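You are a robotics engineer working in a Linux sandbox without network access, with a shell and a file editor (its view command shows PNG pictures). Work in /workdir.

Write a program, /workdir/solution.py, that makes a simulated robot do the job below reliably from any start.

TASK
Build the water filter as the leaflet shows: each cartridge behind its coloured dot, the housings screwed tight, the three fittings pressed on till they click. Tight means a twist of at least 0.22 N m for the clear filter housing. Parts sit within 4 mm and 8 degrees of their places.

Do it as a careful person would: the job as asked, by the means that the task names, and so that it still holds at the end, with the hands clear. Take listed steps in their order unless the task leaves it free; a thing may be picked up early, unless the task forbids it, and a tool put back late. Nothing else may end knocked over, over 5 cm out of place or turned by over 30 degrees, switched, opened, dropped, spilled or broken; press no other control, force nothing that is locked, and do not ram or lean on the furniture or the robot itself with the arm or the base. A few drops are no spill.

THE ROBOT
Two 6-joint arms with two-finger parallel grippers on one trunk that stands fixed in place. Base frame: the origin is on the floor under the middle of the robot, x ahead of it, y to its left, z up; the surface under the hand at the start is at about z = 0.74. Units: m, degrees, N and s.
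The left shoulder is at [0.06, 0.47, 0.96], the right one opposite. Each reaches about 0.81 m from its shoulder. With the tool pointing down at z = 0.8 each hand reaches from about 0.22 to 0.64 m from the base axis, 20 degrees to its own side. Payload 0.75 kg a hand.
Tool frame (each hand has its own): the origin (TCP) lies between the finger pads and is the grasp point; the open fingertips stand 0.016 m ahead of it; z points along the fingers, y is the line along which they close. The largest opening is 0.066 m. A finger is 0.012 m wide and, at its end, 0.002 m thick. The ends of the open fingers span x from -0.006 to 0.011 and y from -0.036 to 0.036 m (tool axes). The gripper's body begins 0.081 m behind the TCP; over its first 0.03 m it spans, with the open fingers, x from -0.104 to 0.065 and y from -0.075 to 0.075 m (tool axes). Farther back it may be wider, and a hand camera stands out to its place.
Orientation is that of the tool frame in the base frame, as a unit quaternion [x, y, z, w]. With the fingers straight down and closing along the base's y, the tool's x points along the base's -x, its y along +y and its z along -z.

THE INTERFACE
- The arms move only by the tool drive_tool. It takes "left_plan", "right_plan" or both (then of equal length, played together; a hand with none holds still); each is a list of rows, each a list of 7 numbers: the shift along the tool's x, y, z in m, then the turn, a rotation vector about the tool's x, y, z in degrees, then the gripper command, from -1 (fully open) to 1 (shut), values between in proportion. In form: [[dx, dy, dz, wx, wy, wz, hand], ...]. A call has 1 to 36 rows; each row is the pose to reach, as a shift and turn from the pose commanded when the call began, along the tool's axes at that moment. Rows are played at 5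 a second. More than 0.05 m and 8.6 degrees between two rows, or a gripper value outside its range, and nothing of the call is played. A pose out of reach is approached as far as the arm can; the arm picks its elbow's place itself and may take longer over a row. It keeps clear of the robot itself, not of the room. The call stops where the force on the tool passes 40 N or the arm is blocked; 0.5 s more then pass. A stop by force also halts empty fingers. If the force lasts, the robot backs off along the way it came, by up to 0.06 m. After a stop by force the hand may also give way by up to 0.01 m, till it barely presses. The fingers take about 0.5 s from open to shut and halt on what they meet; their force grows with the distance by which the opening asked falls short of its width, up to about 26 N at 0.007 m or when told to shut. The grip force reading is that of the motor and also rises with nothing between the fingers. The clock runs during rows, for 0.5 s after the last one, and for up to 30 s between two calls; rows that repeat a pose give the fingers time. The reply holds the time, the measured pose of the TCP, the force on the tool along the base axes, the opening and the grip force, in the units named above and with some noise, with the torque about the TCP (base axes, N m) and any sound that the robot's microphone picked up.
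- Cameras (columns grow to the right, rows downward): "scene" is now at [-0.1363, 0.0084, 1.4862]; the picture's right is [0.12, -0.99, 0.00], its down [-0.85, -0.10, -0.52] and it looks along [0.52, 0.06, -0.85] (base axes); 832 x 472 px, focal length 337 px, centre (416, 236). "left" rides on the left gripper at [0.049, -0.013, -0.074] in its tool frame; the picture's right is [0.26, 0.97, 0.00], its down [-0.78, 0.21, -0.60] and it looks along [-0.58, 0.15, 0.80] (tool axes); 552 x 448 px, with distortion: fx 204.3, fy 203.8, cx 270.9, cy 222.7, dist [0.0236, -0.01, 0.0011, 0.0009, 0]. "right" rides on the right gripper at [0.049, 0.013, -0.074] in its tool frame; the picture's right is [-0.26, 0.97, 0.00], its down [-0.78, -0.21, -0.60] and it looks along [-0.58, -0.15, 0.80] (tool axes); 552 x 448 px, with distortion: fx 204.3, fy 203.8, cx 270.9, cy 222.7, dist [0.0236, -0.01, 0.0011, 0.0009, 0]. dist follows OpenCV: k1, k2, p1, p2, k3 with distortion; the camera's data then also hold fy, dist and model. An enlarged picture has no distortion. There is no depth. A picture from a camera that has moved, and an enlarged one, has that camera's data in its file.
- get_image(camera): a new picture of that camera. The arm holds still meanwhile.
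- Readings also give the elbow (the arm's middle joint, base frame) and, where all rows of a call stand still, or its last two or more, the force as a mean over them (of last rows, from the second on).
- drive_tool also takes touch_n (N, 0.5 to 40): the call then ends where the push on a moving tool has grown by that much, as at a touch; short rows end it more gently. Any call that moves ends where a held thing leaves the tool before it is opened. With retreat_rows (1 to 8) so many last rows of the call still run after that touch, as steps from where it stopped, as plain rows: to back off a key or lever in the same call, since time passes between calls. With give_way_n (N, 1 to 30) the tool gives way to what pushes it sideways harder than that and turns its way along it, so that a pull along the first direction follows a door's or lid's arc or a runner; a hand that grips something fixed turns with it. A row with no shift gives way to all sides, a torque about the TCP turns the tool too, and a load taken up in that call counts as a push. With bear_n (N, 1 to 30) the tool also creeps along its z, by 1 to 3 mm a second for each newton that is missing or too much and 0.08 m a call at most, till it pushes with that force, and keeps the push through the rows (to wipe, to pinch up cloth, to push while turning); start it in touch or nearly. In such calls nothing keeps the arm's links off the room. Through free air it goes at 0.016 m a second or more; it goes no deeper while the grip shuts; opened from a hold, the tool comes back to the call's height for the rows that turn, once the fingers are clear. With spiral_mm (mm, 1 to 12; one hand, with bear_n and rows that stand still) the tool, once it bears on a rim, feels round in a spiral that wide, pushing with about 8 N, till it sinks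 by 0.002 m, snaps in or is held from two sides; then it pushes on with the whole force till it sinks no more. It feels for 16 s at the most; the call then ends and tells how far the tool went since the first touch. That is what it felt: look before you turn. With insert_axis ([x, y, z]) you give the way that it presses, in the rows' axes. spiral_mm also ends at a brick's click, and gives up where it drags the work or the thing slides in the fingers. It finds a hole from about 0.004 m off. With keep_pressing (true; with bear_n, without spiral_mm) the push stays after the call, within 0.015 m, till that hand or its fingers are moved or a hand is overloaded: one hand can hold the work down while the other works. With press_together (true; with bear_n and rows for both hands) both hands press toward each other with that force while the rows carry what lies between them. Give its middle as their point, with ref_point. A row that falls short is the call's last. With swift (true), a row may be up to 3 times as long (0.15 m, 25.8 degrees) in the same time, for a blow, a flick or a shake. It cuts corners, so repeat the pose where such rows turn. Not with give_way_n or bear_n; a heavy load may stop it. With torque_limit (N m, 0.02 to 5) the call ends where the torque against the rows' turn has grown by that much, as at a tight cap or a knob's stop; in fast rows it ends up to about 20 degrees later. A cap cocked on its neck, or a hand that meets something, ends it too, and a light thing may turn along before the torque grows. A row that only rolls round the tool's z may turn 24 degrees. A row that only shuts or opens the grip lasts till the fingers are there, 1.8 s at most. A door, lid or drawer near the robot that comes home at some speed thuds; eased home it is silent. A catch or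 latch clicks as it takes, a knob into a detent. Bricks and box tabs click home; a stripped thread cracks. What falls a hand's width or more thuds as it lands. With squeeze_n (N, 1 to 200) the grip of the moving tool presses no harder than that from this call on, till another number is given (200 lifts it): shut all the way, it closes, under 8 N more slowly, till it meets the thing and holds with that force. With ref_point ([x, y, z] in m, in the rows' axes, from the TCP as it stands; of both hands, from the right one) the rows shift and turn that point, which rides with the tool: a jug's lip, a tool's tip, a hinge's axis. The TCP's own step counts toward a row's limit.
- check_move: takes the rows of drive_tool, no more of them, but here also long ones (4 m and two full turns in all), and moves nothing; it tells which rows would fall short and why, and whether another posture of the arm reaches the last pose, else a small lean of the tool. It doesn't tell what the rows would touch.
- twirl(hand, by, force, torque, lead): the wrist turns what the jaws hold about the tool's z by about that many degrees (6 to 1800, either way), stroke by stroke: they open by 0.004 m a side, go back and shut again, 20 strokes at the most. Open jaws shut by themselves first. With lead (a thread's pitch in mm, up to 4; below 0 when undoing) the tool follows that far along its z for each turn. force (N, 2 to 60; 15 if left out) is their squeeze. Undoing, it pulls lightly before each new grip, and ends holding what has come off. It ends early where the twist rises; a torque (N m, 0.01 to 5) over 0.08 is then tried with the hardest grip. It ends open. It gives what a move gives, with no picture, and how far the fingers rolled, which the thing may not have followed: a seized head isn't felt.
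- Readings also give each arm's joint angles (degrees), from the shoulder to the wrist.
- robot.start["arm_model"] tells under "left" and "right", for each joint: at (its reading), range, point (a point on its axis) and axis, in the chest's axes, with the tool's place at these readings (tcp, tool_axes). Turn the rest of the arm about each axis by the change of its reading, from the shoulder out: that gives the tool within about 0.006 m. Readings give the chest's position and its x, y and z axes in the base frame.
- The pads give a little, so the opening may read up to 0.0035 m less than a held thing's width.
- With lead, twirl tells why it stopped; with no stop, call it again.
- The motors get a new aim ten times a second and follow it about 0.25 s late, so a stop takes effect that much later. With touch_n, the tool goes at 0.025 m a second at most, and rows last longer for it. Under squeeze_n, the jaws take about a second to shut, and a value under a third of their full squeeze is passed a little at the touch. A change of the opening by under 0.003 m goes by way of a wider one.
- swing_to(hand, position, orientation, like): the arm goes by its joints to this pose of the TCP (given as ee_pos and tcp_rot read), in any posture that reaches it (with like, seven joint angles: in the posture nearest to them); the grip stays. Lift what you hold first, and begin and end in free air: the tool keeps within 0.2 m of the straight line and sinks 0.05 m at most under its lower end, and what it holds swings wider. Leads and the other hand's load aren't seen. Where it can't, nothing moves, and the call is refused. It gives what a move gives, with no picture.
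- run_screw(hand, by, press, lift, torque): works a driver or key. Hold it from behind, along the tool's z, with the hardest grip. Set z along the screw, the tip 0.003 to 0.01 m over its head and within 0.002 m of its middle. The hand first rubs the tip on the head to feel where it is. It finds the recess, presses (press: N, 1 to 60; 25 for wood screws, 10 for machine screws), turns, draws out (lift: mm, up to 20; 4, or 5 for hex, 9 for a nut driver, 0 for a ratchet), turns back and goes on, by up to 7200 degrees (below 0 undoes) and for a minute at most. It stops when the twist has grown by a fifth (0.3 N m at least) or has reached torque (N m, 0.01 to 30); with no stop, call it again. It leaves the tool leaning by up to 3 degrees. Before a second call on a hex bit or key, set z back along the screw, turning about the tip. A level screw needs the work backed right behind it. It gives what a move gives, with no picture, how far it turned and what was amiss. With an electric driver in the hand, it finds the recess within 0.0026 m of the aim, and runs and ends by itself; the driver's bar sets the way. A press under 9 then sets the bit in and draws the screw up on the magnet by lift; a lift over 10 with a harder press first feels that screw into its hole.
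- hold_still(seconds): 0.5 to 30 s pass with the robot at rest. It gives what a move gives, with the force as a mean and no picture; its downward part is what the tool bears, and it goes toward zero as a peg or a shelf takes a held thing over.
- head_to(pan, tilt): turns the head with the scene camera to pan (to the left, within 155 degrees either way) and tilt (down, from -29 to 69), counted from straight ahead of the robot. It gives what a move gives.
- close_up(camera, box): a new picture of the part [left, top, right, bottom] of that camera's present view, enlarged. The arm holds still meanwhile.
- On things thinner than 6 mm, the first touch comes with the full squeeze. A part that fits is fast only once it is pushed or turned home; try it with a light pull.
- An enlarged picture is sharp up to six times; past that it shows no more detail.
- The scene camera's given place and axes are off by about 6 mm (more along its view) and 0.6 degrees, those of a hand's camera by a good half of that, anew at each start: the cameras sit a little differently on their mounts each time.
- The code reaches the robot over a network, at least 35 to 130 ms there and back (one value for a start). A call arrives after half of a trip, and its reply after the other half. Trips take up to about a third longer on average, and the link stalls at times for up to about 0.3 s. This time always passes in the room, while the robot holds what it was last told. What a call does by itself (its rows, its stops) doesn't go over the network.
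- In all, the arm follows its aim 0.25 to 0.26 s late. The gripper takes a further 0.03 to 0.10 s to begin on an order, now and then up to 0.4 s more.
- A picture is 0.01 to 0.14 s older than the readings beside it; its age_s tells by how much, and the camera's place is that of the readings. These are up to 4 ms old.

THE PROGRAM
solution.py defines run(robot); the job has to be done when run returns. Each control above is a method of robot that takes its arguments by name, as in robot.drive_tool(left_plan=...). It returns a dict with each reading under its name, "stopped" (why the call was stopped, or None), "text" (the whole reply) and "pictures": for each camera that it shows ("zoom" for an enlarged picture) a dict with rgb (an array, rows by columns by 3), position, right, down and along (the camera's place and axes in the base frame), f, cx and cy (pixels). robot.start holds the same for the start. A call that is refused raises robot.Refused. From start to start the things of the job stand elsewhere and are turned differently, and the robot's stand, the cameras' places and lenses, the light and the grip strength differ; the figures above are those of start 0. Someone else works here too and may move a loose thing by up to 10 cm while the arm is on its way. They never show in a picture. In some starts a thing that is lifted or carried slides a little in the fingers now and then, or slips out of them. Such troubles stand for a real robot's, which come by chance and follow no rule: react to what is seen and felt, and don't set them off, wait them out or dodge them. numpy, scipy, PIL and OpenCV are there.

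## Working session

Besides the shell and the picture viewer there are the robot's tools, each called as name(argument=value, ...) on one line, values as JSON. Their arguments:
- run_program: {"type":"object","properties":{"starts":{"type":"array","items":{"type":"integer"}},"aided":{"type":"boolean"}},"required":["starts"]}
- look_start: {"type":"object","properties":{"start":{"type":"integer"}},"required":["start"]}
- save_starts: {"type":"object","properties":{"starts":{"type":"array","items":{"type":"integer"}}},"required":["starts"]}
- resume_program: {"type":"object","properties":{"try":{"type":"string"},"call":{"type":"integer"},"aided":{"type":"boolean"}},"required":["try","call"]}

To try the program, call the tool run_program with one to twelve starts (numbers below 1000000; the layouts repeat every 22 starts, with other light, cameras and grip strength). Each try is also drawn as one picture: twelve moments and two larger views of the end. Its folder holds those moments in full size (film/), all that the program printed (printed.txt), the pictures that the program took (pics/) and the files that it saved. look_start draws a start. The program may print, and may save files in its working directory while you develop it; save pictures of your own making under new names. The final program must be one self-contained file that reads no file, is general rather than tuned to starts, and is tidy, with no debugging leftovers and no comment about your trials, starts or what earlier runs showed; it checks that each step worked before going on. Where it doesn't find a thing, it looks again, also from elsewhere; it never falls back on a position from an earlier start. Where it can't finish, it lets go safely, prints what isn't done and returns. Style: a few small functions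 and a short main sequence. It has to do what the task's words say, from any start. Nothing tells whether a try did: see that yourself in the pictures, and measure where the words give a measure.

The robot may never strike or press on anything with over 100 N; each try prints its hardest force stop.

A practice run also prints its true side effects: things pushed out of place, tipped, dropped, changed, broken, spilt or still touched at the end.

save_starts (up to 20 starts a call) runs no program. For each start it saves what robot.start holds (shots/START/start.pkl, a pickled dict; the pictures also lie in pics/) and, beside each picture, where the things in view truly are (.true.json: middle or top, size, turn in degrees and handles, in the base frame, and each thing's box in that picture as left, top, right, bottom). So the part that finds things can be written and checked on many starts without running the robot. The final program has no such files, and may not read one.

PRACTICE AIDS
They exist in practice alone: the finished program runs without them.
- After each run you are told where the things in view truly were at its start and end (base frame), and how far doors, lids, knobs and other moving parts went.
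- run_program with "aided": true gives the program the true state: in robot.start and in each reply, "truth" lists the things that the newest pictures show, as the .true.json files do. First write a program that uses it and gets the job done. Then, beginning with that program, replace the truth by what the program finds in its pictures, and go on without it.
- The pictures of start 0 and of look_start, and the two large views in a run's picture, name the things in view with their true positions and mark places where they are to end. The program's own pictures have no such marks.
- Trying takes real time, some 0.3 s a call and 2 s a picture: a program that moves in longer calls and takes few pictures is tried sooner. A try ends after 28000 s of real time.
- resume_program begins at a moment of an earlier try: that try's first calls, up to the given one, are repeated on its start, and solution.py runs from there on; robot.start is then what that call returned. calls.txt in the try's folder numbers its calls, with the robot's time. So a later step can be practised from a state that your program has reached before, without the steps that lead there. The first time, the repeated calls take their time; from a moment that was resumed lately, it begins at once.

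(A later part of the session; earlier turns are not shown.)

```bash
cd /workdir; ls; wc -l src/*.py dev/*.py | tail -60
```

```text
__pycache__
dev
mk.sh
pics
runs
shots
solution.py
src
start0
   112 src/40_belief.py
   154 src/50_arm.py
   102 src/60_plan.py
   135 src/70_bench.py
   116 src/75_survey.py
   275 src/80_handle.py
    83 src/90_run.py
     8 dev/an1.py
    14 dev/ba1.py
    61 dev/ba2.py
    55 dev/ba3.py
    10 dev/data.py
    19 dev/e1.py
    10 dev/e10.py
    23 dev/e11.py
    25 dev/e12.py
    30 dev/e2.py
    25 dev/e3.py
    22 dev/e4.py
    14 dev/e5.py
    35 dev/e6.py
    18 dev/e7.py
    16 dev/e8.py
     5 dev/e9.py
     6 dev/ed.py
    21 dev/err.py
    27 dev/err2.py
    48 dev/fing.py
   140 dev/h.py
    87 dev/h_old.py
    17 dev/ins.py
    26 dev/kin0.py
    12 dev/leaf.py
    19 dev/lib.py
    11 dev/m.py
    56 dev/mock.py
     1 dev/none.py
    24 dev/pf.py
    12 dev/slips.py
    28 dev/sv.py
    10 dev/t1.py
    21 dev/t10.py
    20 dev/t11.py
    37 dev/t12.py
    41 dev/t13.py
    16 dev/t14.py
    19 dev/t15.py
    25 dev/t2.py
    15 dev/t3.py
     6 dev/t4.py
    58 dev/t5.py
    27 dev/t6.py
    14 dev/t7.py
    11 dev/t8.py
    22 dev/t9.py
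    18 dev/vis0.py
    50 dev/vis1.py
     1 dev/watch.py
    51 dev/xlib.py
  2834 total
```

```bash
cd /workdir; cat src/00_head.py src/10_geometry.py src/20_edges.py src/25_shapes.py
```

```text
"""Builds the water filter of the leaflet: rings, cartridges, end pieces, housings, fittings."""
from collections import namedtuple
from functools import partial
from itertools import permutations, product

import cv2
import numpy as np
from numpy import radians
from numpy.linalg import cholesky, inv, norm
from scipy.linalg import block_diag
from scipy.ndimage import gaussian_filter1d
from scipy.spatial.transform import Rotation

TABLE = 0.74
UP = np.array([0.0, 0.0, 1.0])
Fit = namedtuple("Fit", "pose unknowns covariance quality count")
Colour = namedtuple("Colour", "red blue hue_spread light light_spread")
CLEAR, SURE, SEEN = 0.35, 0.26, 0.18
TOE = 25.0
FACETS = 0.00012
FAINT = 12.0
EDGE_NOISE = 1.5

# ---------------------------------------------------------------- geometry

def frame(position=(0, 0, 0), rotvec=(0, 0, 0)):
    T = np.eye(4)
    T[:3, :3] = cv2.Rodrigues(np.array(rotvec, float))[0]
    T[:3, 3] = position
    return T


def twisted(T, twist):
    """T after a shift and a turn, both given in its own axes."""
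    return T @ frame(twist[:3], twist[3:])


def difference(A, B):
    """The twist that takes B to A."""
    D = inv(B) @ A
    return np.r_[D[:3, 3], Rotation.from_matrix(D[:3, :3]).as_rotvec()]


def apply(T, points):
    return np.asarray(points, float) @ T[:3, :3].T + T[:3, 3]


def raised(T, height):
    return frame(UP * height) @ T


def yaw_of(T):
    """The turn about the upright axis, for a thing that stands and for a tool alike."""
    return np.arctan2(-T[0, 1], T[1, 1])


def tool_pose(position, azimuth, tilt):
    """A tool that points toward the azimuth, tilted that far from straight down."""
    return frame(position, UP * azimuth) @ frame(rotvec=(0, np.pi - tilt, 0))


def line(A, B, step):
    """Poses from A to B, at most step apart (a radian counts as 0.3 m)."""
    twist = difference(B, A)
    count = int(max(norm(twist[:3]), norm(twist[3:]) * 0.3) / step) + 1
    return [twisted(A, twist * k / count) for k in range(1, count + 1)]


def wrapped(angle):
    return (angle + np.pi) % (2 * np.pi) - np.pi


def unit(v):
    return v / (norm(v, axis=-1, keepdims=True) + 1e-12)


def deviations(mm, degrees):
    """Standard deviations of a twist; each of the two may be one number or three."""
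    return np.r_[np.ones(3) * mm / 1000, np.ones(3) * radians(degrees)]


def peaks(spots, merit, spacing, count, least):
    """The spots of highest merit that lie some way apart."""
    best = []
    while len(best) < count and merit.max(initial=least) > least:
        best.append(spots[merit.argmax()])
        merit = np.where(norm(spots - best[-1], axis=1) < spacing, least, merit)
    return best


def placed(cylinders, T):
    """Upright cylinders (x, y, radius, bottom, top) that are given in the frame T."""
    middles = apply(T, np.c_[cylinders[:, :2], cylinders[:, 3:].mean(1)])
    return np.c_[middles[:, :2], cylinders[:, 2], middles[:, 2:] + np.diff(cylinders[:, 3:]) * (-0.5, 0.5)]


def hidden_by(points, eye, cylinders):
    """Which points lie behind upright cylinders, seen from eye."""
    hidden = np.zeros(len(points), bool)
    ray = eye - points
    for x, y, radius, bottom, top in cylinders:
        q = points[:, :2] - (x, y)
        a, b = (ray[:, :2] ** 2).sum(1) + 1e-12, (q * ray[:, :2]).sum(1)
        root = np.sqrt(np.maximum(b * b - a * ((q ** 2).sum(1) - radius ** 2), 0))
        span = np.sort((np.array([[bottom], [top]]) - points[:, 2]) / (ray[:, 2] + 1e-12), axis=0)
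        hidden |= np.maximum(np.maximum((-b - root) / a, span[0]), 1e-3) < np.minimum((root - b) / a, span[1])
    return hidden


# ---------------------------------------------------------------- edge models
# An edge model is an array with one row for each point: its place (3), its tangent (3),
# a direction that leads out of the surface there (3), and the contrast expected across it.

ANY, LIGHT, DARK, RED, BLUE, GREEN, BRASS, PALE = range(8)
CONTRAST = np.array([[0, 0, 0], [.33, .33, .33], [-.33, -.33, -.33], [1, -1, 0], [-1, 0, 1],
                     [-1, 1, 0], [0, 0, -.8], [-.7, 0, 1]], np.float32)


def line_edges(a, b, outward, contrast, step):
    a, b = np.array(a, float), np.array(b, float)
    count = max(int(norm(b - a) / step), 1)
    points = a + (b - a) * (np.arange(count)[:, None] + 0.5) / count
    return np.c_[points, np.tile(np.r_[unit(b - a), outward, contrast], (count, 1))]


def turned_edges(profile, eye, step, at=(0, 0)):
    """The outline of a turned shape. The profile runs from the top down in rows of radius and
    height (mm), contrast as an outline and contrast as an inner crease (None: not looked for)."""
    r, z = np.array([row[:2] for row in profile]).T / 1000
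    eye = eye - (*at, 0)
    bearing, distance = np.arctan2(eye[1], eye[0]), np.hypot(*eye[:2])
    count = max(int(2 * np.pi * abs(r).max() / step), 12)
    angle = bearing + np.arange(count) * 2 * np.pi / count
    radial, around = [np.c_[np.cos(a), np.sin(a), 0 * a] for a in (angle, angle + np.pi / 2)]
    out, up = -np.diff(z), np.diff(r)
    facing = out[:, None] * (radial @ eye - r[:-1, None]) + (up * (eye[2] - z[:-1]))[:, None] > 0
    facing = np.vstack([np.full(count, eye[2] > z[0]), facing, np.full(count, eye[2] < z[-1])])
    edges = [np.zeros((0, 10))]
    for k, (_, _, outline, crease) in enumerate(profile):
        for seen, contrast in ((facing[k] != facing[k + 1], outline), (facing[k] & facing[k + 1], crease)):
            if contrast is not None:
                edges.append(np.c_[radial * r[k] + (0, 0, z[k]), around, radial, np.full(count, contrast)][seen])
        if k + 1 < len(r) and out[k] > step / 2 and outline is not None:
            cosine = (r[k] - up[k] * (eye[2] - z[k]) / out[k]) / distance
            for a in (bearing + np.arccos(cosine) * np.array([1, -1]) if abs(cosine) < 1 else ()):
                u = np.array([np.cos(a), np.sin(a), 0])
                edges.append(line_edges(u * r[k] + (0, 0, z[k]), u * r[k + 1] + (0, 0, z[k + 1]), u, outline, step))
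    return np.vstack(edges) + np.r_[at, np.zeros(8)]


def moved_edges(model, T, eye):
    """The edges of a model whose own frame lies at T."""
    edges = model(apply(inv(T), eye))
    return np.c_[apply(T, edges[:, :3]), edges[:, 3:6] @ T[:3, :3].T, edges[:, 6:9] @ T[:3, :3].T, edges[:, 9]]


def tube_edges(path, radius, contrast, eye, step):
    """The outline of a tube that bends in the x-z plane, with that of its open end."""
    end = frame(path[-1], (0, np.arctan2(*(path[-1] - path[-2])[::2]), 0))
    rim = [(radius * 1000, 0, contrast, None), (radius * 1000, -0.01, None, None)]
    edges = [moved_edges(lambda eye: turned_edges(rim, eye, step), end, eye)]
    for a, b in zip(path, path[1:]):
        side = unit(np.cross(b - a, eye - a))
        edges += [line_edges(a + u * radius, b + u * radius, u, contrast, step) for u in (side, -side)]
    return np.vstack(edges)


def base_edges(eye, step):
    edges = [turned_edges(shape, eye, step, at) for at in BOSSES for shape in (BOSS, PEG)]
    edges += [turned_edges(STUB, eye, step * 0.6, at) for at in STUBS.values()]
    for axis, side in ((0, 1), (0, -1), (1, 1), (1, -1)):
        outward, along = side * np.eye(3)[axis], np.eye(3)[1 - axis] * (SLAB[1 - axis] - 0.006)
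        beyond = eye @ outward - SLAB[axis]
        if beyond < 0:
            over_bevel = eye[2] - SLAB[2] > -beyond
            middle = outward * (SLAB[axis] - BEVEL * (not over_bevel)) + (0, 0, SLAB[2] - BEVEL * over_bevel)
            edges.append(line_edges(middle - along, middle + along, outward, LIGHT, step * 1.5))
    edges = np.vstack(edges)
    solid = [(*at, *size) for at in BOSSES for size in ((0.0208, 0.028, 0.0427), (0.004, 0.043, 0.054))]
    return edges[~hidden_by(edges[:, :3], eye, solid)]


def finger_edges(width):
    edges = []
    for side in (1, -1):
        near, far, root, near_back, shoulder = (FINGER + (0, width / 2, 0)) * (1, side, 1)
        edges += [line_edges(near, far, (0, -side, 0), DARK, 0.001),
                  line_edges(far, (far + root) / 2, (0, -side, 0), DARK, 0.0015),
                  line_edges(near_back, shoulder, (0, side, 0), DARK, 0.002)]
    return np.vstack(edges)
class Shape:
    """A kind of part: turned profiles and bent tubes about its upright axis, and where it is gripped (mm)."""

    def __init__(self, name, colour, profiles, grip_height, grip_width, tubes=()):
        self.name, self.colour, self.profiles = name, colour, profiles
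        self.grip_height, self.grip_width = grip_height / 1000, grip_width / 1000
        self.tubes = [(np.insert(path, 1, 0, axis=1) / 1000, radius / 1000, contrast) for path, radius, contrast in tubes]
        rims = np.array([row[:2] for profile in profiles for row in profile]) / 1000
        self.radius = rims[:, 0].max()
        self.solids = np.array([(0, 0, self.radius, 0, rims[:, 1].max())] + [
            (x, 0, radius, z - radius, z + radius) for path, radius, _ in self.tubes for a, b in zip(path, path[1:])
            for x, _, z in np.linspace(a, b, int(norm(b - a) / 0.009) + 2)[1:]])
        self.height = self.solids[:, 4].max()
        self.skin = np.outer(np.linspace(0.1, 0.9, 7), UP * rims[:, 1].max())
        self.hull = np.array([(x + r * np.cos(a), r * np.sin(a), z) for x, _, r, *ends in self.solids for z in ends
                              for a in np.arange(0, 2 * np.pi, np.pi / 6 if r > 0.008 else np.pi / 2)])

    def cylinders(self, pose):
        return placed(self.solids, pose)

    def leeway(self, mm, lean, turn):
        """A spread of its pose; a turn about its axis shows only on a part with a nozzle or neck."""
        return deviations(np.array(mm), np.array([lean, lean, turn * bool(self.tubes)]))

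    def edges(self, eye, step):
        edges = np.vstack([turned_edges(profile, eye, step) for profile in self.profiles]
                          + [tube_edges(*tube, eye, step) for tube in self.tubes])
        core = [(0, 0, r / 1000 - 0.001, z_low / 1000, z / 1000 - 0.001) for profile in self.profiles
                for (r, z, *_), (_, z_low, *_) in zip(profile, profile[1:]) if z - z_low > 8]
        return edges[~hidden_by(edges[:, :3], eye, core)]


def cartridge(name, colour, contrast):
    nub = [(4.2, 101, LIGHT, None), (5.7, 100, LIGHT, None), (5.7, 95.5, None, None)]
    body = [(16.7, 94.4, contrast, None), (17.5, 92.9, contrast, None), (17.5, 0, contrast, None)]
    return Shape(name + " cartridge", colour, [nub, body], 72, 34.6)


def outline(contrast, *corners):
    return [(*corner, contrast, None) for corner in corners]


WHITE = Colour(0.34, 0.328, 0.03, 0.8, 0.5)
RING = Shape("ring", Colour(0.59, 0.17, 0.08, 0.5, 0.8), [outline(RED, (28.35, 6), (28.95, 5.4), (28.95, 0.6), (28.35, 0)),
                                                          outline(RED, (-24.6, 6), (-24, 5.4), (-24, 0.6), (-24.6, 0))], 3, 58)
BEADS = np.array([(0.0265 * np.cos(a), 0.0265 * np.sin(a), 0.003, 0, 0.006) for a in np.arange(30) * np.pi / 15])
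RING.skin = BEADS[::3, :3] + 0.001 * UP
CARTRIDGES = [cartridge("white", WHITE, ANY), cartridge("black", Colour(0.34, 0.33, 0.06, 0.2, 0.55), DARK),
              cartridge("green", Colour(0.24, 0.33, 0.05, 0.38, 0.7), GREEN)]
CAP = Shape("end piece", Colour(0.19, 0.51, 0.1, 0.55, 0.8), [outline(BLUE, (11.5, 12), (14, 9.5), (14, 0))], 7, 28)
HOUSING = Shape("housing", Colour(0.32, 0.35, 0.04, 0.75, 0.8),
                [outline(PALE, (24.4, 125), (27.8, 121.8)) + [(27.8, 17, None, None)], [(28.7, 17, ANY, ANY), (28.7, 0, ANY, None)]], 108, 55.5)
ELBOW = Shape("elbow", Colour(0.327, 0.345, 0.04, 0.45, 0.7), [[(8.5, 30, ANY, None), (10.5, 28, ANY, ANY), (10.5, 0, ANY, None)]], 16, 21,
              [([(11, 21.5), (21.9, 21.5)], 6.3, ANY), ([(22.1, 21.5), (25.4, 21.5)], 5.2, BLUE)])
KNOB = Shape("knob", Colour(0.61, 0.19, 0.12, 0.55, 0.8), [outline(RED, (9.4, 20.1), (12.6, 16.7), (12.6, 0))], 12, 25)
SPOUT = Shape("spout", Colour(0.35, 0.32, 0.09, 0.5, 2), [[(9.5, 24.3, ANY, ANY), (15, 19.5, ANY, ANY), (15, 0, ANY, None)]], 80, 8,
              [([(0, 26), (0, 112), (2.5, 122), (12.5, 132), (27, 136), (39.5, 135.5), (49.5, 132.5), (55, 123), (56, 102)], 4, ANY)])
EASIEST_FIRST = [*CARTRIDGES[:0:-1], CAP, KNOB, HOUSING, CARTRIDGES[0], RING, ELBOW, SPOUT]

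# The filter base, in its own frame: x to the back, y to the left, z up from the table.
SLAB, BEVEL = (0.060, 0.125, 0.028), 0.0034
BOSSES = [(0.022, 0.083), (0.022, 0.0), (0.022, -0.083)]
STUBS = {"elbow": (-0.042, 0.1), "knob": (-0.042, -0.04), "spout": (-0.042, -0.1)}
DOTS = np.array([[(-0.06, y + 0.0215 + side, 0.014) for side in (-0.002, 0, 0.002)] for _, y in BOSSES])
DOT_COLOURS = [Colour(0.36, 0.31, 0.05, 0.55, 0.5), Colour(0.4, 0.26, 0.2, 0.09, 0.6), Colour(0.28, 0.3, 0.04, 0.27, 0.6)]
BOSS = [(21.3, 43, ANY, None), (23, 41.2, ANY, None), (23, 33.5, None, None), (22.7, 28, None, None)]
PEG = [(4.2, 55, LIGHT, None), (5.9, 53.5, ANY, None), (5.9, 44, None, None), (5.9, 43, None, None)]
STUB = outline(BRASS, (2.6, 39.1), (4.25, 37.7), (4.25, 28))
BASE = Shape("base", Colour(0.33, 0.33, 0.3, 1, 3), [BOSS], 0, 0)
BASE.edges, BASE.hull = base_edges, np.array([(x, y, z) for x in (-1, 1) for y in (-1, 1) for z in (0, 2)]) * SLAB
BASE.skin = np.array([(-0.022, y, SLAB[2]) for y in np.linspace(-0.11, 0.11, 12)])
BASE.solids = np.array([(*at, *size) for at in BOSSES for size in ((0.023, 0, 0.043), (0.006, 0, 0.055))]
                       + [(*at, 0.005, 0, 0.04) for at in STUBS.values()])

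# The hand, in the tool's frame; a finger's y counts from its inner face.
FINGER = np.array([[8.15, 0, 16], [-1.6, 0, 16], [-20.35, 5.4, -35], [8.15, 2.16, 16], [14.5, 15.3, -15]]) / 1000
FINGER_HULL = np.array([[9, -1, 17], [-2.5, -1, 17], [9, 3.5, 17], [-2.5, 3.5, 17], [-30, 6, -60], [27, 6, -60],
                        [16, 17, -15], [26, 40, -50], [-26, 40, -50]]) / 1000
PINCH = np.array([0.0035, 0, 0.0115])
HAND_BOXES = np.array([[-35, 35, -75, 75, -111, -81], [35, 65, -33, 33, -100, -70], [-104, -35, -25, 25, -125, -81],
                       [-40, 40, -40, 40, -220, -111]]) / 1000
```

```bash
cd /workdir; cat src/30_picture.py src/35_detect.py src/40_belief.py
```

```text
# ---------------------------------------------------------------- pictures

def camera_pose(data):
    axes = np.array([data["right"], data["down"], data["along"]]).T
    return frame(data["position"], Rotation.from_matrix(axes).as_rotvec())


class Picture:
    """An undistorted picture, its camera's pose, and a mask of the pixels that may be used."""

    def __init__(self, data, pose, white=None):
        self.rgb, self.pose, self.white = data["rgb"].astype(np.float32), pose, white
        self.tones = 110 * np.log(self.rgb + TOE)
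        self.focal, self.centre = data["f"], np.array([data["cx"], data["cy"]])
        self.usable = np.zeros(self.rgb.shape[:2], np.uint8)
        self.usable[4:-4, 4:-4] = 1
        self.slopes = {}

    def project(self, points):
        local = apply(inv(self.pose), points)
        return local[..., :2] / np.maximum(local[..., 2:], 0.005) * self.focal + self.centre

    def hide(self, points):
        hull = cv2.convexHull(self.project(points).clip(-3000, 3000).astype(np.int32))
        cv2.fillConvexPoly(self.usable, hull, 0)

    def colour_at(self, points):
        return np.median(sample(self.rgb, self.project(points)[None])[0], axis=0)

    def likeness(self, points, colour):
        """How like that colour the picture is at each point (hypotheses by points), from 0 to 1."""
        pixels = self.project(points)
        rgb = sample(self.rgb, pixels) / self.white + 0.01
        shares = rgb[..., ::2] / rgb.sum(-1, keepdims=True)
        off = ((shares - (colour.red, colour.blue)) ** 2).sum(-1) / colour.hue_spread ** 2
        return np.exp(-off / 2 - (np.log(rgb.mean(-1) / colour.light) / colour.light_spread) ** 2 / 2) * sample(self.usable, pixels)

    def normals(self, edges, pose):
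        points = apply(pose, edges[:, :3])
        tangent, outward = [self.project(points + 1e-4 * edges[:, k:k + 3] @ pose[:3, :3].T) - self.project(points) for k in (3, 6)]
        normals = unit(tangent)[:, ::-1] * (1, -1)
        return normals * np.where((normals * outward).sum(1) < 0, -1, 1)[:, None]

    def slope(self, contrast, blur):
        """The gradient of the colour that marks this contrast, as the height of a step."""
        if (contrast, blur) not in self.slopes:
            grey = cv2.GaussianBlur(self.tones @ CONTRAST[contrast], (0, 0), blur)
            both = np.dstack([cv2.Sobel(grey, -1, 1, 0), cv2.Sobel(grey, -1, 0, 1)])
            self.slopes[contrast, blur] = both * (-0.3 * blur) * self.usable[..., None]
        return self.slopes[contrast, blur]

    def agreement(self, pixels, normals, contrasts, blur):
        """How well the picture shows an edge at each pixel (hypotheses by points), from 0 to 1."""
        result = np.zeros(pixels.shape[:2], np.float32)
        normals = np.broadcast_to(normals, pixels.shape)
        for contrast in np.unique(contrasts):
            these = contrasts == contrast
            for channel in [contrast] if contrast != ANY else [LIGHT, PALE]:
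                g, n = sample(self.slope(channel, blur), pixels[:, these]), normals[:, these]
                across = g[..., 0] * n[..., 0] + g[..., 1] * n[..., 1]
                across = (np.abs(across) if contrast == ANY else across) - np.abs(g[..., 0] * n[..., 1] - g[..., 1] * n[..., 0])
                result[:, these] = np.maximum(result[:, these], across / (np.abs(across) + FAINT))
        return result

    def nearest_edges(self, pixels, normals, contrasts, reach):
        """For each point the way along its normal to the likeliest edge, and that edge's strength."""
        way = np.arange(-reach - 3, reach + 3.1, 0.5)
        lines = pixels[:, None] + way[:, None] * normals[:, None]
        colours = sum(sample(self.tones, lines + k * normals[:, None, ::-1] * (1, -1)) for k in (-2, 0, 2)) / 3
        change = -gaussian_filter1d(colours, 2.0, axis=1, order=1) * 6
        height = np.where(contrasts[:, None] == ANY, norm(change, axis=2) * 0.6,
                          np.einsum("nkc,nc->nk", change, CONTRAST[contrasts]))[:, 5:-5]
        peak = (height[:, 1:-1] >= height[:, :-2]) & (height[:, 1:-1] > height[:, 2:]) & (height[:, 1:-1] > 0)
        merit = peak * np.sqrt(height[:, 1:-1].clip(0)) * np.exp(-(way[6:-6] / reach) ** 2)
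        best = merit.argmax(1)
        a, b, c = [height[np.arange(len(best)), best + k] for k in range(3)]
        found = merit.max(1) > 0
        return (way[6:-6][best] + 0.25 * (a - c) / np.minimum(a - 2 * b + c, -1e-6)) * found, found * b / (abs(b) + FAINT)


def sample(image, pixels):
    pixels = pixels.astype(np.float32)
    return np.concatenate([cv2.remap(image, part, None, cv2.INTER_LINEAR)
                           for part in np.array_split(pixels, len(pixels) // 30000 + 1)])


def linearise(picture, model, pose, spread):
    """A model's usable edge points in the picture, and how they move with each unknown."""
    edges = model(apply(inv(pose), picture.pose[:3, 3]), pose)
    points = apply(pose, edges[:, :3])
    keep = sample(picture.usable, picture.project(points)[None])[0] > 0 if len(points) else []
    edges, points = edges[keep], points[keep]
    pixels = picture.project(points)
    shifts = (spread[:3].T[:, None] + np.cross(spread[3:].T[:, None], edges[:, :3])) @ pose[:3, :3].T
    return pixels, picture.normals(edges, pose), edges[:, 9].astype(int), (picture.project(points + 1e-3 * shifts) - pixels) * 1e3


def search(picture, pixels, normals, contrasts, motion):
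    """A few likely values of the unknowns, found by trying many, from blurred to sharp."""
    random, size = np.random.default_rng(0), len(motion)
    stiffness = np.einsum("anc,bnc->ab", motion, motion) / len(pixels)
    trials = random.normal(size=(4000, size)) * 1.2
    widest = np.sqrt(np.linalg.eigvalsh(stiffness)[-1])
    for blur in [b for b in (8, 4, 2) if b < widest / 2.5] + [1.2]:
        step = cholesky(inv(stiffness / (1.2 * blur) ** 2 + 2 * np.eye(size)))
        for _ in range(2):
            places = pixels + np.tensordot(trials, motion, 1)
            merit = picture.agreement(places, normals, contrasts, blur).mean(1) - 0.004 * (trials ** 2).sum(1)
            best, left = [], trials[np.argsort(-merit)[:400]]
            while len(left) and len(best) < 12:
                best.append(left[0])
                left = left[(((left - left[0]) @ stiffness) * (left - left[0])).sum(1) > (0.8 * blur) ** 2]
            trials = np.vstack([best, np.repeat(best, 60, 0) + random.normal(size=(60 * len(best), size)) @ step.T * 0.6])
    return best[:4]


def refine(picture, model, pose, spread, x, reaches=(5, 4, 3, 2, 2)):
    """The fit nearest to the unknowns x, by drawing the model's points to the picture's edges."""
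    for reach in reaches:
        pixels, normals, contrasts, motion = linearise(picture, model, twisted(pose, spread @ x), spread)
        if len(pixels) < 15:
            return Fit(pose, x, np.eye(len(x)), 0.0, 0)
        offset, strength = picture.nearest_edges(pixels, normals, contrasts, reach)
        slope, step = np.einsum("knc,nc->nk", motion, normals), 0 * x
        leeway = np.hypot(reach / 3, FACETS * picture.focal / norm((pose - picture.pose)[:3, 3]))
        for _ in range(4):
            weight = strength / (1 + ((offset - slope @ step) / leeway) ** 2) ** 2
            information = slope.T @ (slope * weight[:, None]) / EDGE_NOISE ** 2 + np.eye(len(x))
            step = np.linalg.solve(information, slope.T @ (weight * offset) / EDGE_NOISE ** 2 - x)
        x = x + step
    return Fit(twisted(pose, spread @ x), x, inv(information), weight.mean(), len(weight))


def fit(picture, model, pose, spread):
    """Fit an edge model whose pose may be off by twists of spread @ (unit normal unknowns)."""
    pixels, normals, contrasts, motion = linearise(picture, model, pose, spread)
    some = slice(None, None, len(pixels) // 250 + 1)
    guesses = search(picture, pixels[some], normals[some], contrasts[some], motion[:, some]) if len(pixels) >= 15 else []
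    return max([refine(picture, model, pose, spread, x) for x in guesses or [np.zeros(spread.shape[1])]],
               key=lambda found: found.quality * min(found.count / max(len(pixels), 1), 1) - 0.004 * norm(found.unknowns) ** 2)


# ---------------------------------------------------------------- finding things on the table

def visible_edges(picture, shape, blockers):
    """The shape's edge model for this picture, less what upright cylinders hide."""
    def model(eye, pose):
        edges = shape.edges(eye, np.clip(5 * norm(eye) / picture.focal, 0.0007, 0.003))
        return edges[~hidden_by(apply(pose, edges[:, :3]), picture.pose[:3, 3], blockers)]
    return model


def outline_merits(picture, edges, pose, spots):
    """How well each edge point shows with the pose shifted to each spot."""
    pixels = picture.project(apply(pose, edges[:, :3]) + (spots - pose[:3, 3])[:, None])
    return picture.agreement(pixels, picture.normals(edges, pose), edges[:, 9].astype(int), 1.5)


def likely_spots(picture, shape, spots, count, yaw=0.0):
    """The few spots where the shape's colour and the outline of its body show best."""
    if not len(spots):
        return []
    likeness = picture.likeness(spots[:, None] + shape.skin, shape.colour).mean(1)
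    spots, merit = spots[likeness > 0.25], np.sqrt(likeness[likeness > 0.25])
    tiles = np.round(spots[:, :2] / 0.06) @ (1, 1000)
    for tile in np.unique(tiles):
        middle = frame(spots[tiles == tile].mean(0), UP * yaw)
        edges = shape.edges(apply(inv(middle), picture.pose[:3, 3]), 0.004)
        body = edges[norm(edges[:, :2], axis=1) < shape.radius + 0.001] if shape.tubes else edges
        merit[tiles == tile] *= outline_merits(picture, body, middle, spots[tiles == tile]).mean(1)
    return peaks(spots, merit, 0.012, count, 0.1)


def aligned(picture, shape, spot, yaws):
    """The upright pose near a spot that explains the most edges in the picture."""
    near, merits = spot + np.mgrid[-4:5, -4:5, :1].reshape(3, -1).T * 0.001, []
    for yaw in yaws:
        pose = frame(spot, UP * yaw)
        eye = apply(inv(pose), picture.pose[:3, 3])
        edges = shape.edges(eye, 0.002)
        cells = picture.project(apply(pose, edges[:, :3])) / picture.focal * norm(eye) // 0.003
        distinct = np.unique(cells, axis=0, return_index=True)[1]
        merits.append((outline_merits(picture, edges[distinct], pose, near) - 0.2).sum(1))
    turn, shift = np.unravel_index(np.argmax(merits), np.shape(merits))
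    return frame(near[shift], UP * yaws[turn])


def judge(picture, shape, pose, blockers):
    """How sure it is that the shape stands about there, and its best pose."""
    spread = np.diag(deviations(np.array([2, 2, 1]), np.array([0.7, 0.7, 4])))
    found = refine(picture, visible_edges(picture, shape, blockers), pose, spread, np.zeros(6), (4, 3, 2.5))
    skin = apply(found.pose, shape.skin)
    seen = ~hidden_by(skin, picture.pose[:3, 3], blockers)
    likeness = picture.likeness(skin[None], shape.colour)[0] @ seen / max(seen.sum(), 0.6 * len(skin))
    return found.quality * np.sqrt(likeness), frame((*found.pose[:2, 3], TABLE), UP * yaw_of(found.pose))


# ---------------------------------------------------------------- what is known, and how well

class Belief:
    """A Kalman filter over all that is uncertain; each arm, camera and thing owns a block of it."""

    def __init__(self):
        self.mean, self.covariance = np.zeros(0), np.zeros((0, 0))

    def add(self, spread):
        self.mean = np.r_[self.mean, 0 * spread]
        self.covariance = block_diag(self.covariance, np.diag(spread ** 2))
        return slice(len(self.mean) - len(spread), len(self.mean))

    def state(self):
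        return self.mean.copy(), self.covariance.copy()

    def restore(self, state):
        self.mean, self.covariance = (array.copy() for array in state)

    def loosen(self, block, covariance, keep=1.0):
        self.mean[block] *= keep
        self.covariance[block] *= keep
        self.covariance[:, block] *= keep
        self.covariance[block, block] += covariance

    def slope(self, pose_of):
        pose = pose_of(self.mean)
        return np.array([difference(pose_of(self.mean + step), pose) for step in np.eye(len(self.mean)) * 1e-5]).T * 1e5

    def replace(self, block, pose_of):
        """Let the block stand for the error of that pose from now on."""
        change = np.eye(len(self.mean))
        change[block] = self.slope(pose_of)
        self.covariance = change @ self.covariance @ change.T
        self.mean[block] = 0

    def spread(self, pose_of, noise):
        """The spread of a pose, and how unit normal unknowns of that spread bear on the belief."""
        slope = self.slope(pose_of)
        spread = cholesky(slope @ self.covariance @ slope.T + np.diag(noise ** 2))
        return spread, self.covariance @ slope.T @ inv(spread).T

    def learn(self, gain, found):
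        self.mean += gain @ found.unknowns
        self.covariance -= gain @ (np.eye(6) - found.covariance) @ gain.T


class Thing:
    """A thing with an uncertain pose, either in the room or on its carrier (a hand, the base)."""

    def __init__(self, belief, shape):
        self.belief, self.shape, self.block = belief, shape, belief.add(np.zeros(6))
        self.carrier, self.anchor, self.seated, self.sureness = None, None, False, SURE

    def local(self, x=None):
        return twisted(self.anchor, (self.belief.mean if x is None else x)[self.block])

    def pose(self, x=None):
        return self.carrier.pose(x) @ self.local(x) if self.carrier else self.local(x)

    def foot(self):
        """Where its foot would be if it stood upright about its grip."""
        return apply(self.pose(), UP * self.shape.grip_height) - UP * self.shape.grip_height

    def forget(self):
        self.carrier, self.anchor = None, None

    def put(self, anchor, spread, carrier=None):
        self.carrier, self.anchor = carrier, anchor
        self.belief.loosen(self.block, np.diag(spread ** 2), keep=0)

    def loosen(self, spread):
        self.belief.loosen(self.block, np.diag(spread ** 2))

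    def hand_to(self, carrier):
        def relative(x):
            return inv(carrier.pose(x)) @ self.pose(x) if carrier else self.pose(x)
        anchor = relative(self.belief.mean)
        self.belief.replace(self.block, relative)
        self.carrier, self.anchor = carrier, anchor


class Camera:
    """A camera that sits a little off its given place, on the head or on a hand."""

    def __init__(self, robot, belief, name, mount_error, arm=None):
        self.robot, self.belief, self.name, self.arm = robot, belief, name, arm
        self.block = belief.add(mount_error)
        self.white = np.full(3, 180, np.float32)
        self.mount(robot.start)

    def mount(self, reply):
        self.lens = reply["pictures"][self.name]
        self.given = (inv(self.arm.reading) if self.arm else np.eye(4)) @ camera_pose(self.lens)

    def pose(self, x=None):
        own = twisted(self.given, (self.belief.mean if x is None else x)[self.block])
        return self.arm.pose(x) @ own if self.arm else own

    def picture(self, points, fingers=False):
        """An enlarged picture that shows as much of these points as the camera sees."""
        size = np.array(self.lens["rgb"].shape[1::-1])
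        points = np.vstack([points + shift for shift in np.r_[np.eye(3), -np.eye(3)] * 0.012])
        pixels = Picture(self.lens, self.pose()).project(points).clip(0, size)
        extent = size * np.clip((np.ptp(pixels, axis=0) / size).max(), 0.17, 1)
        corner = ((pixels.min(0) + pixels.max(0) - extent) / 2).clip(0, size - extent)
        reply = self.robot.close_up(camera=self.name, box=[int(v) for v in (*corner, *(corner + extent))])
        picture = Picture(reply["pictures"]["zoom"], self.pose(), self.white)
        for side in (1, -1) if self.arm and not fingers else ():
            picture.hide(apply(self.arm.pose(), (FINGER_HULL + (0, self.arm.width / 2, 0)) * (1, side, 1)))
        return picture
```

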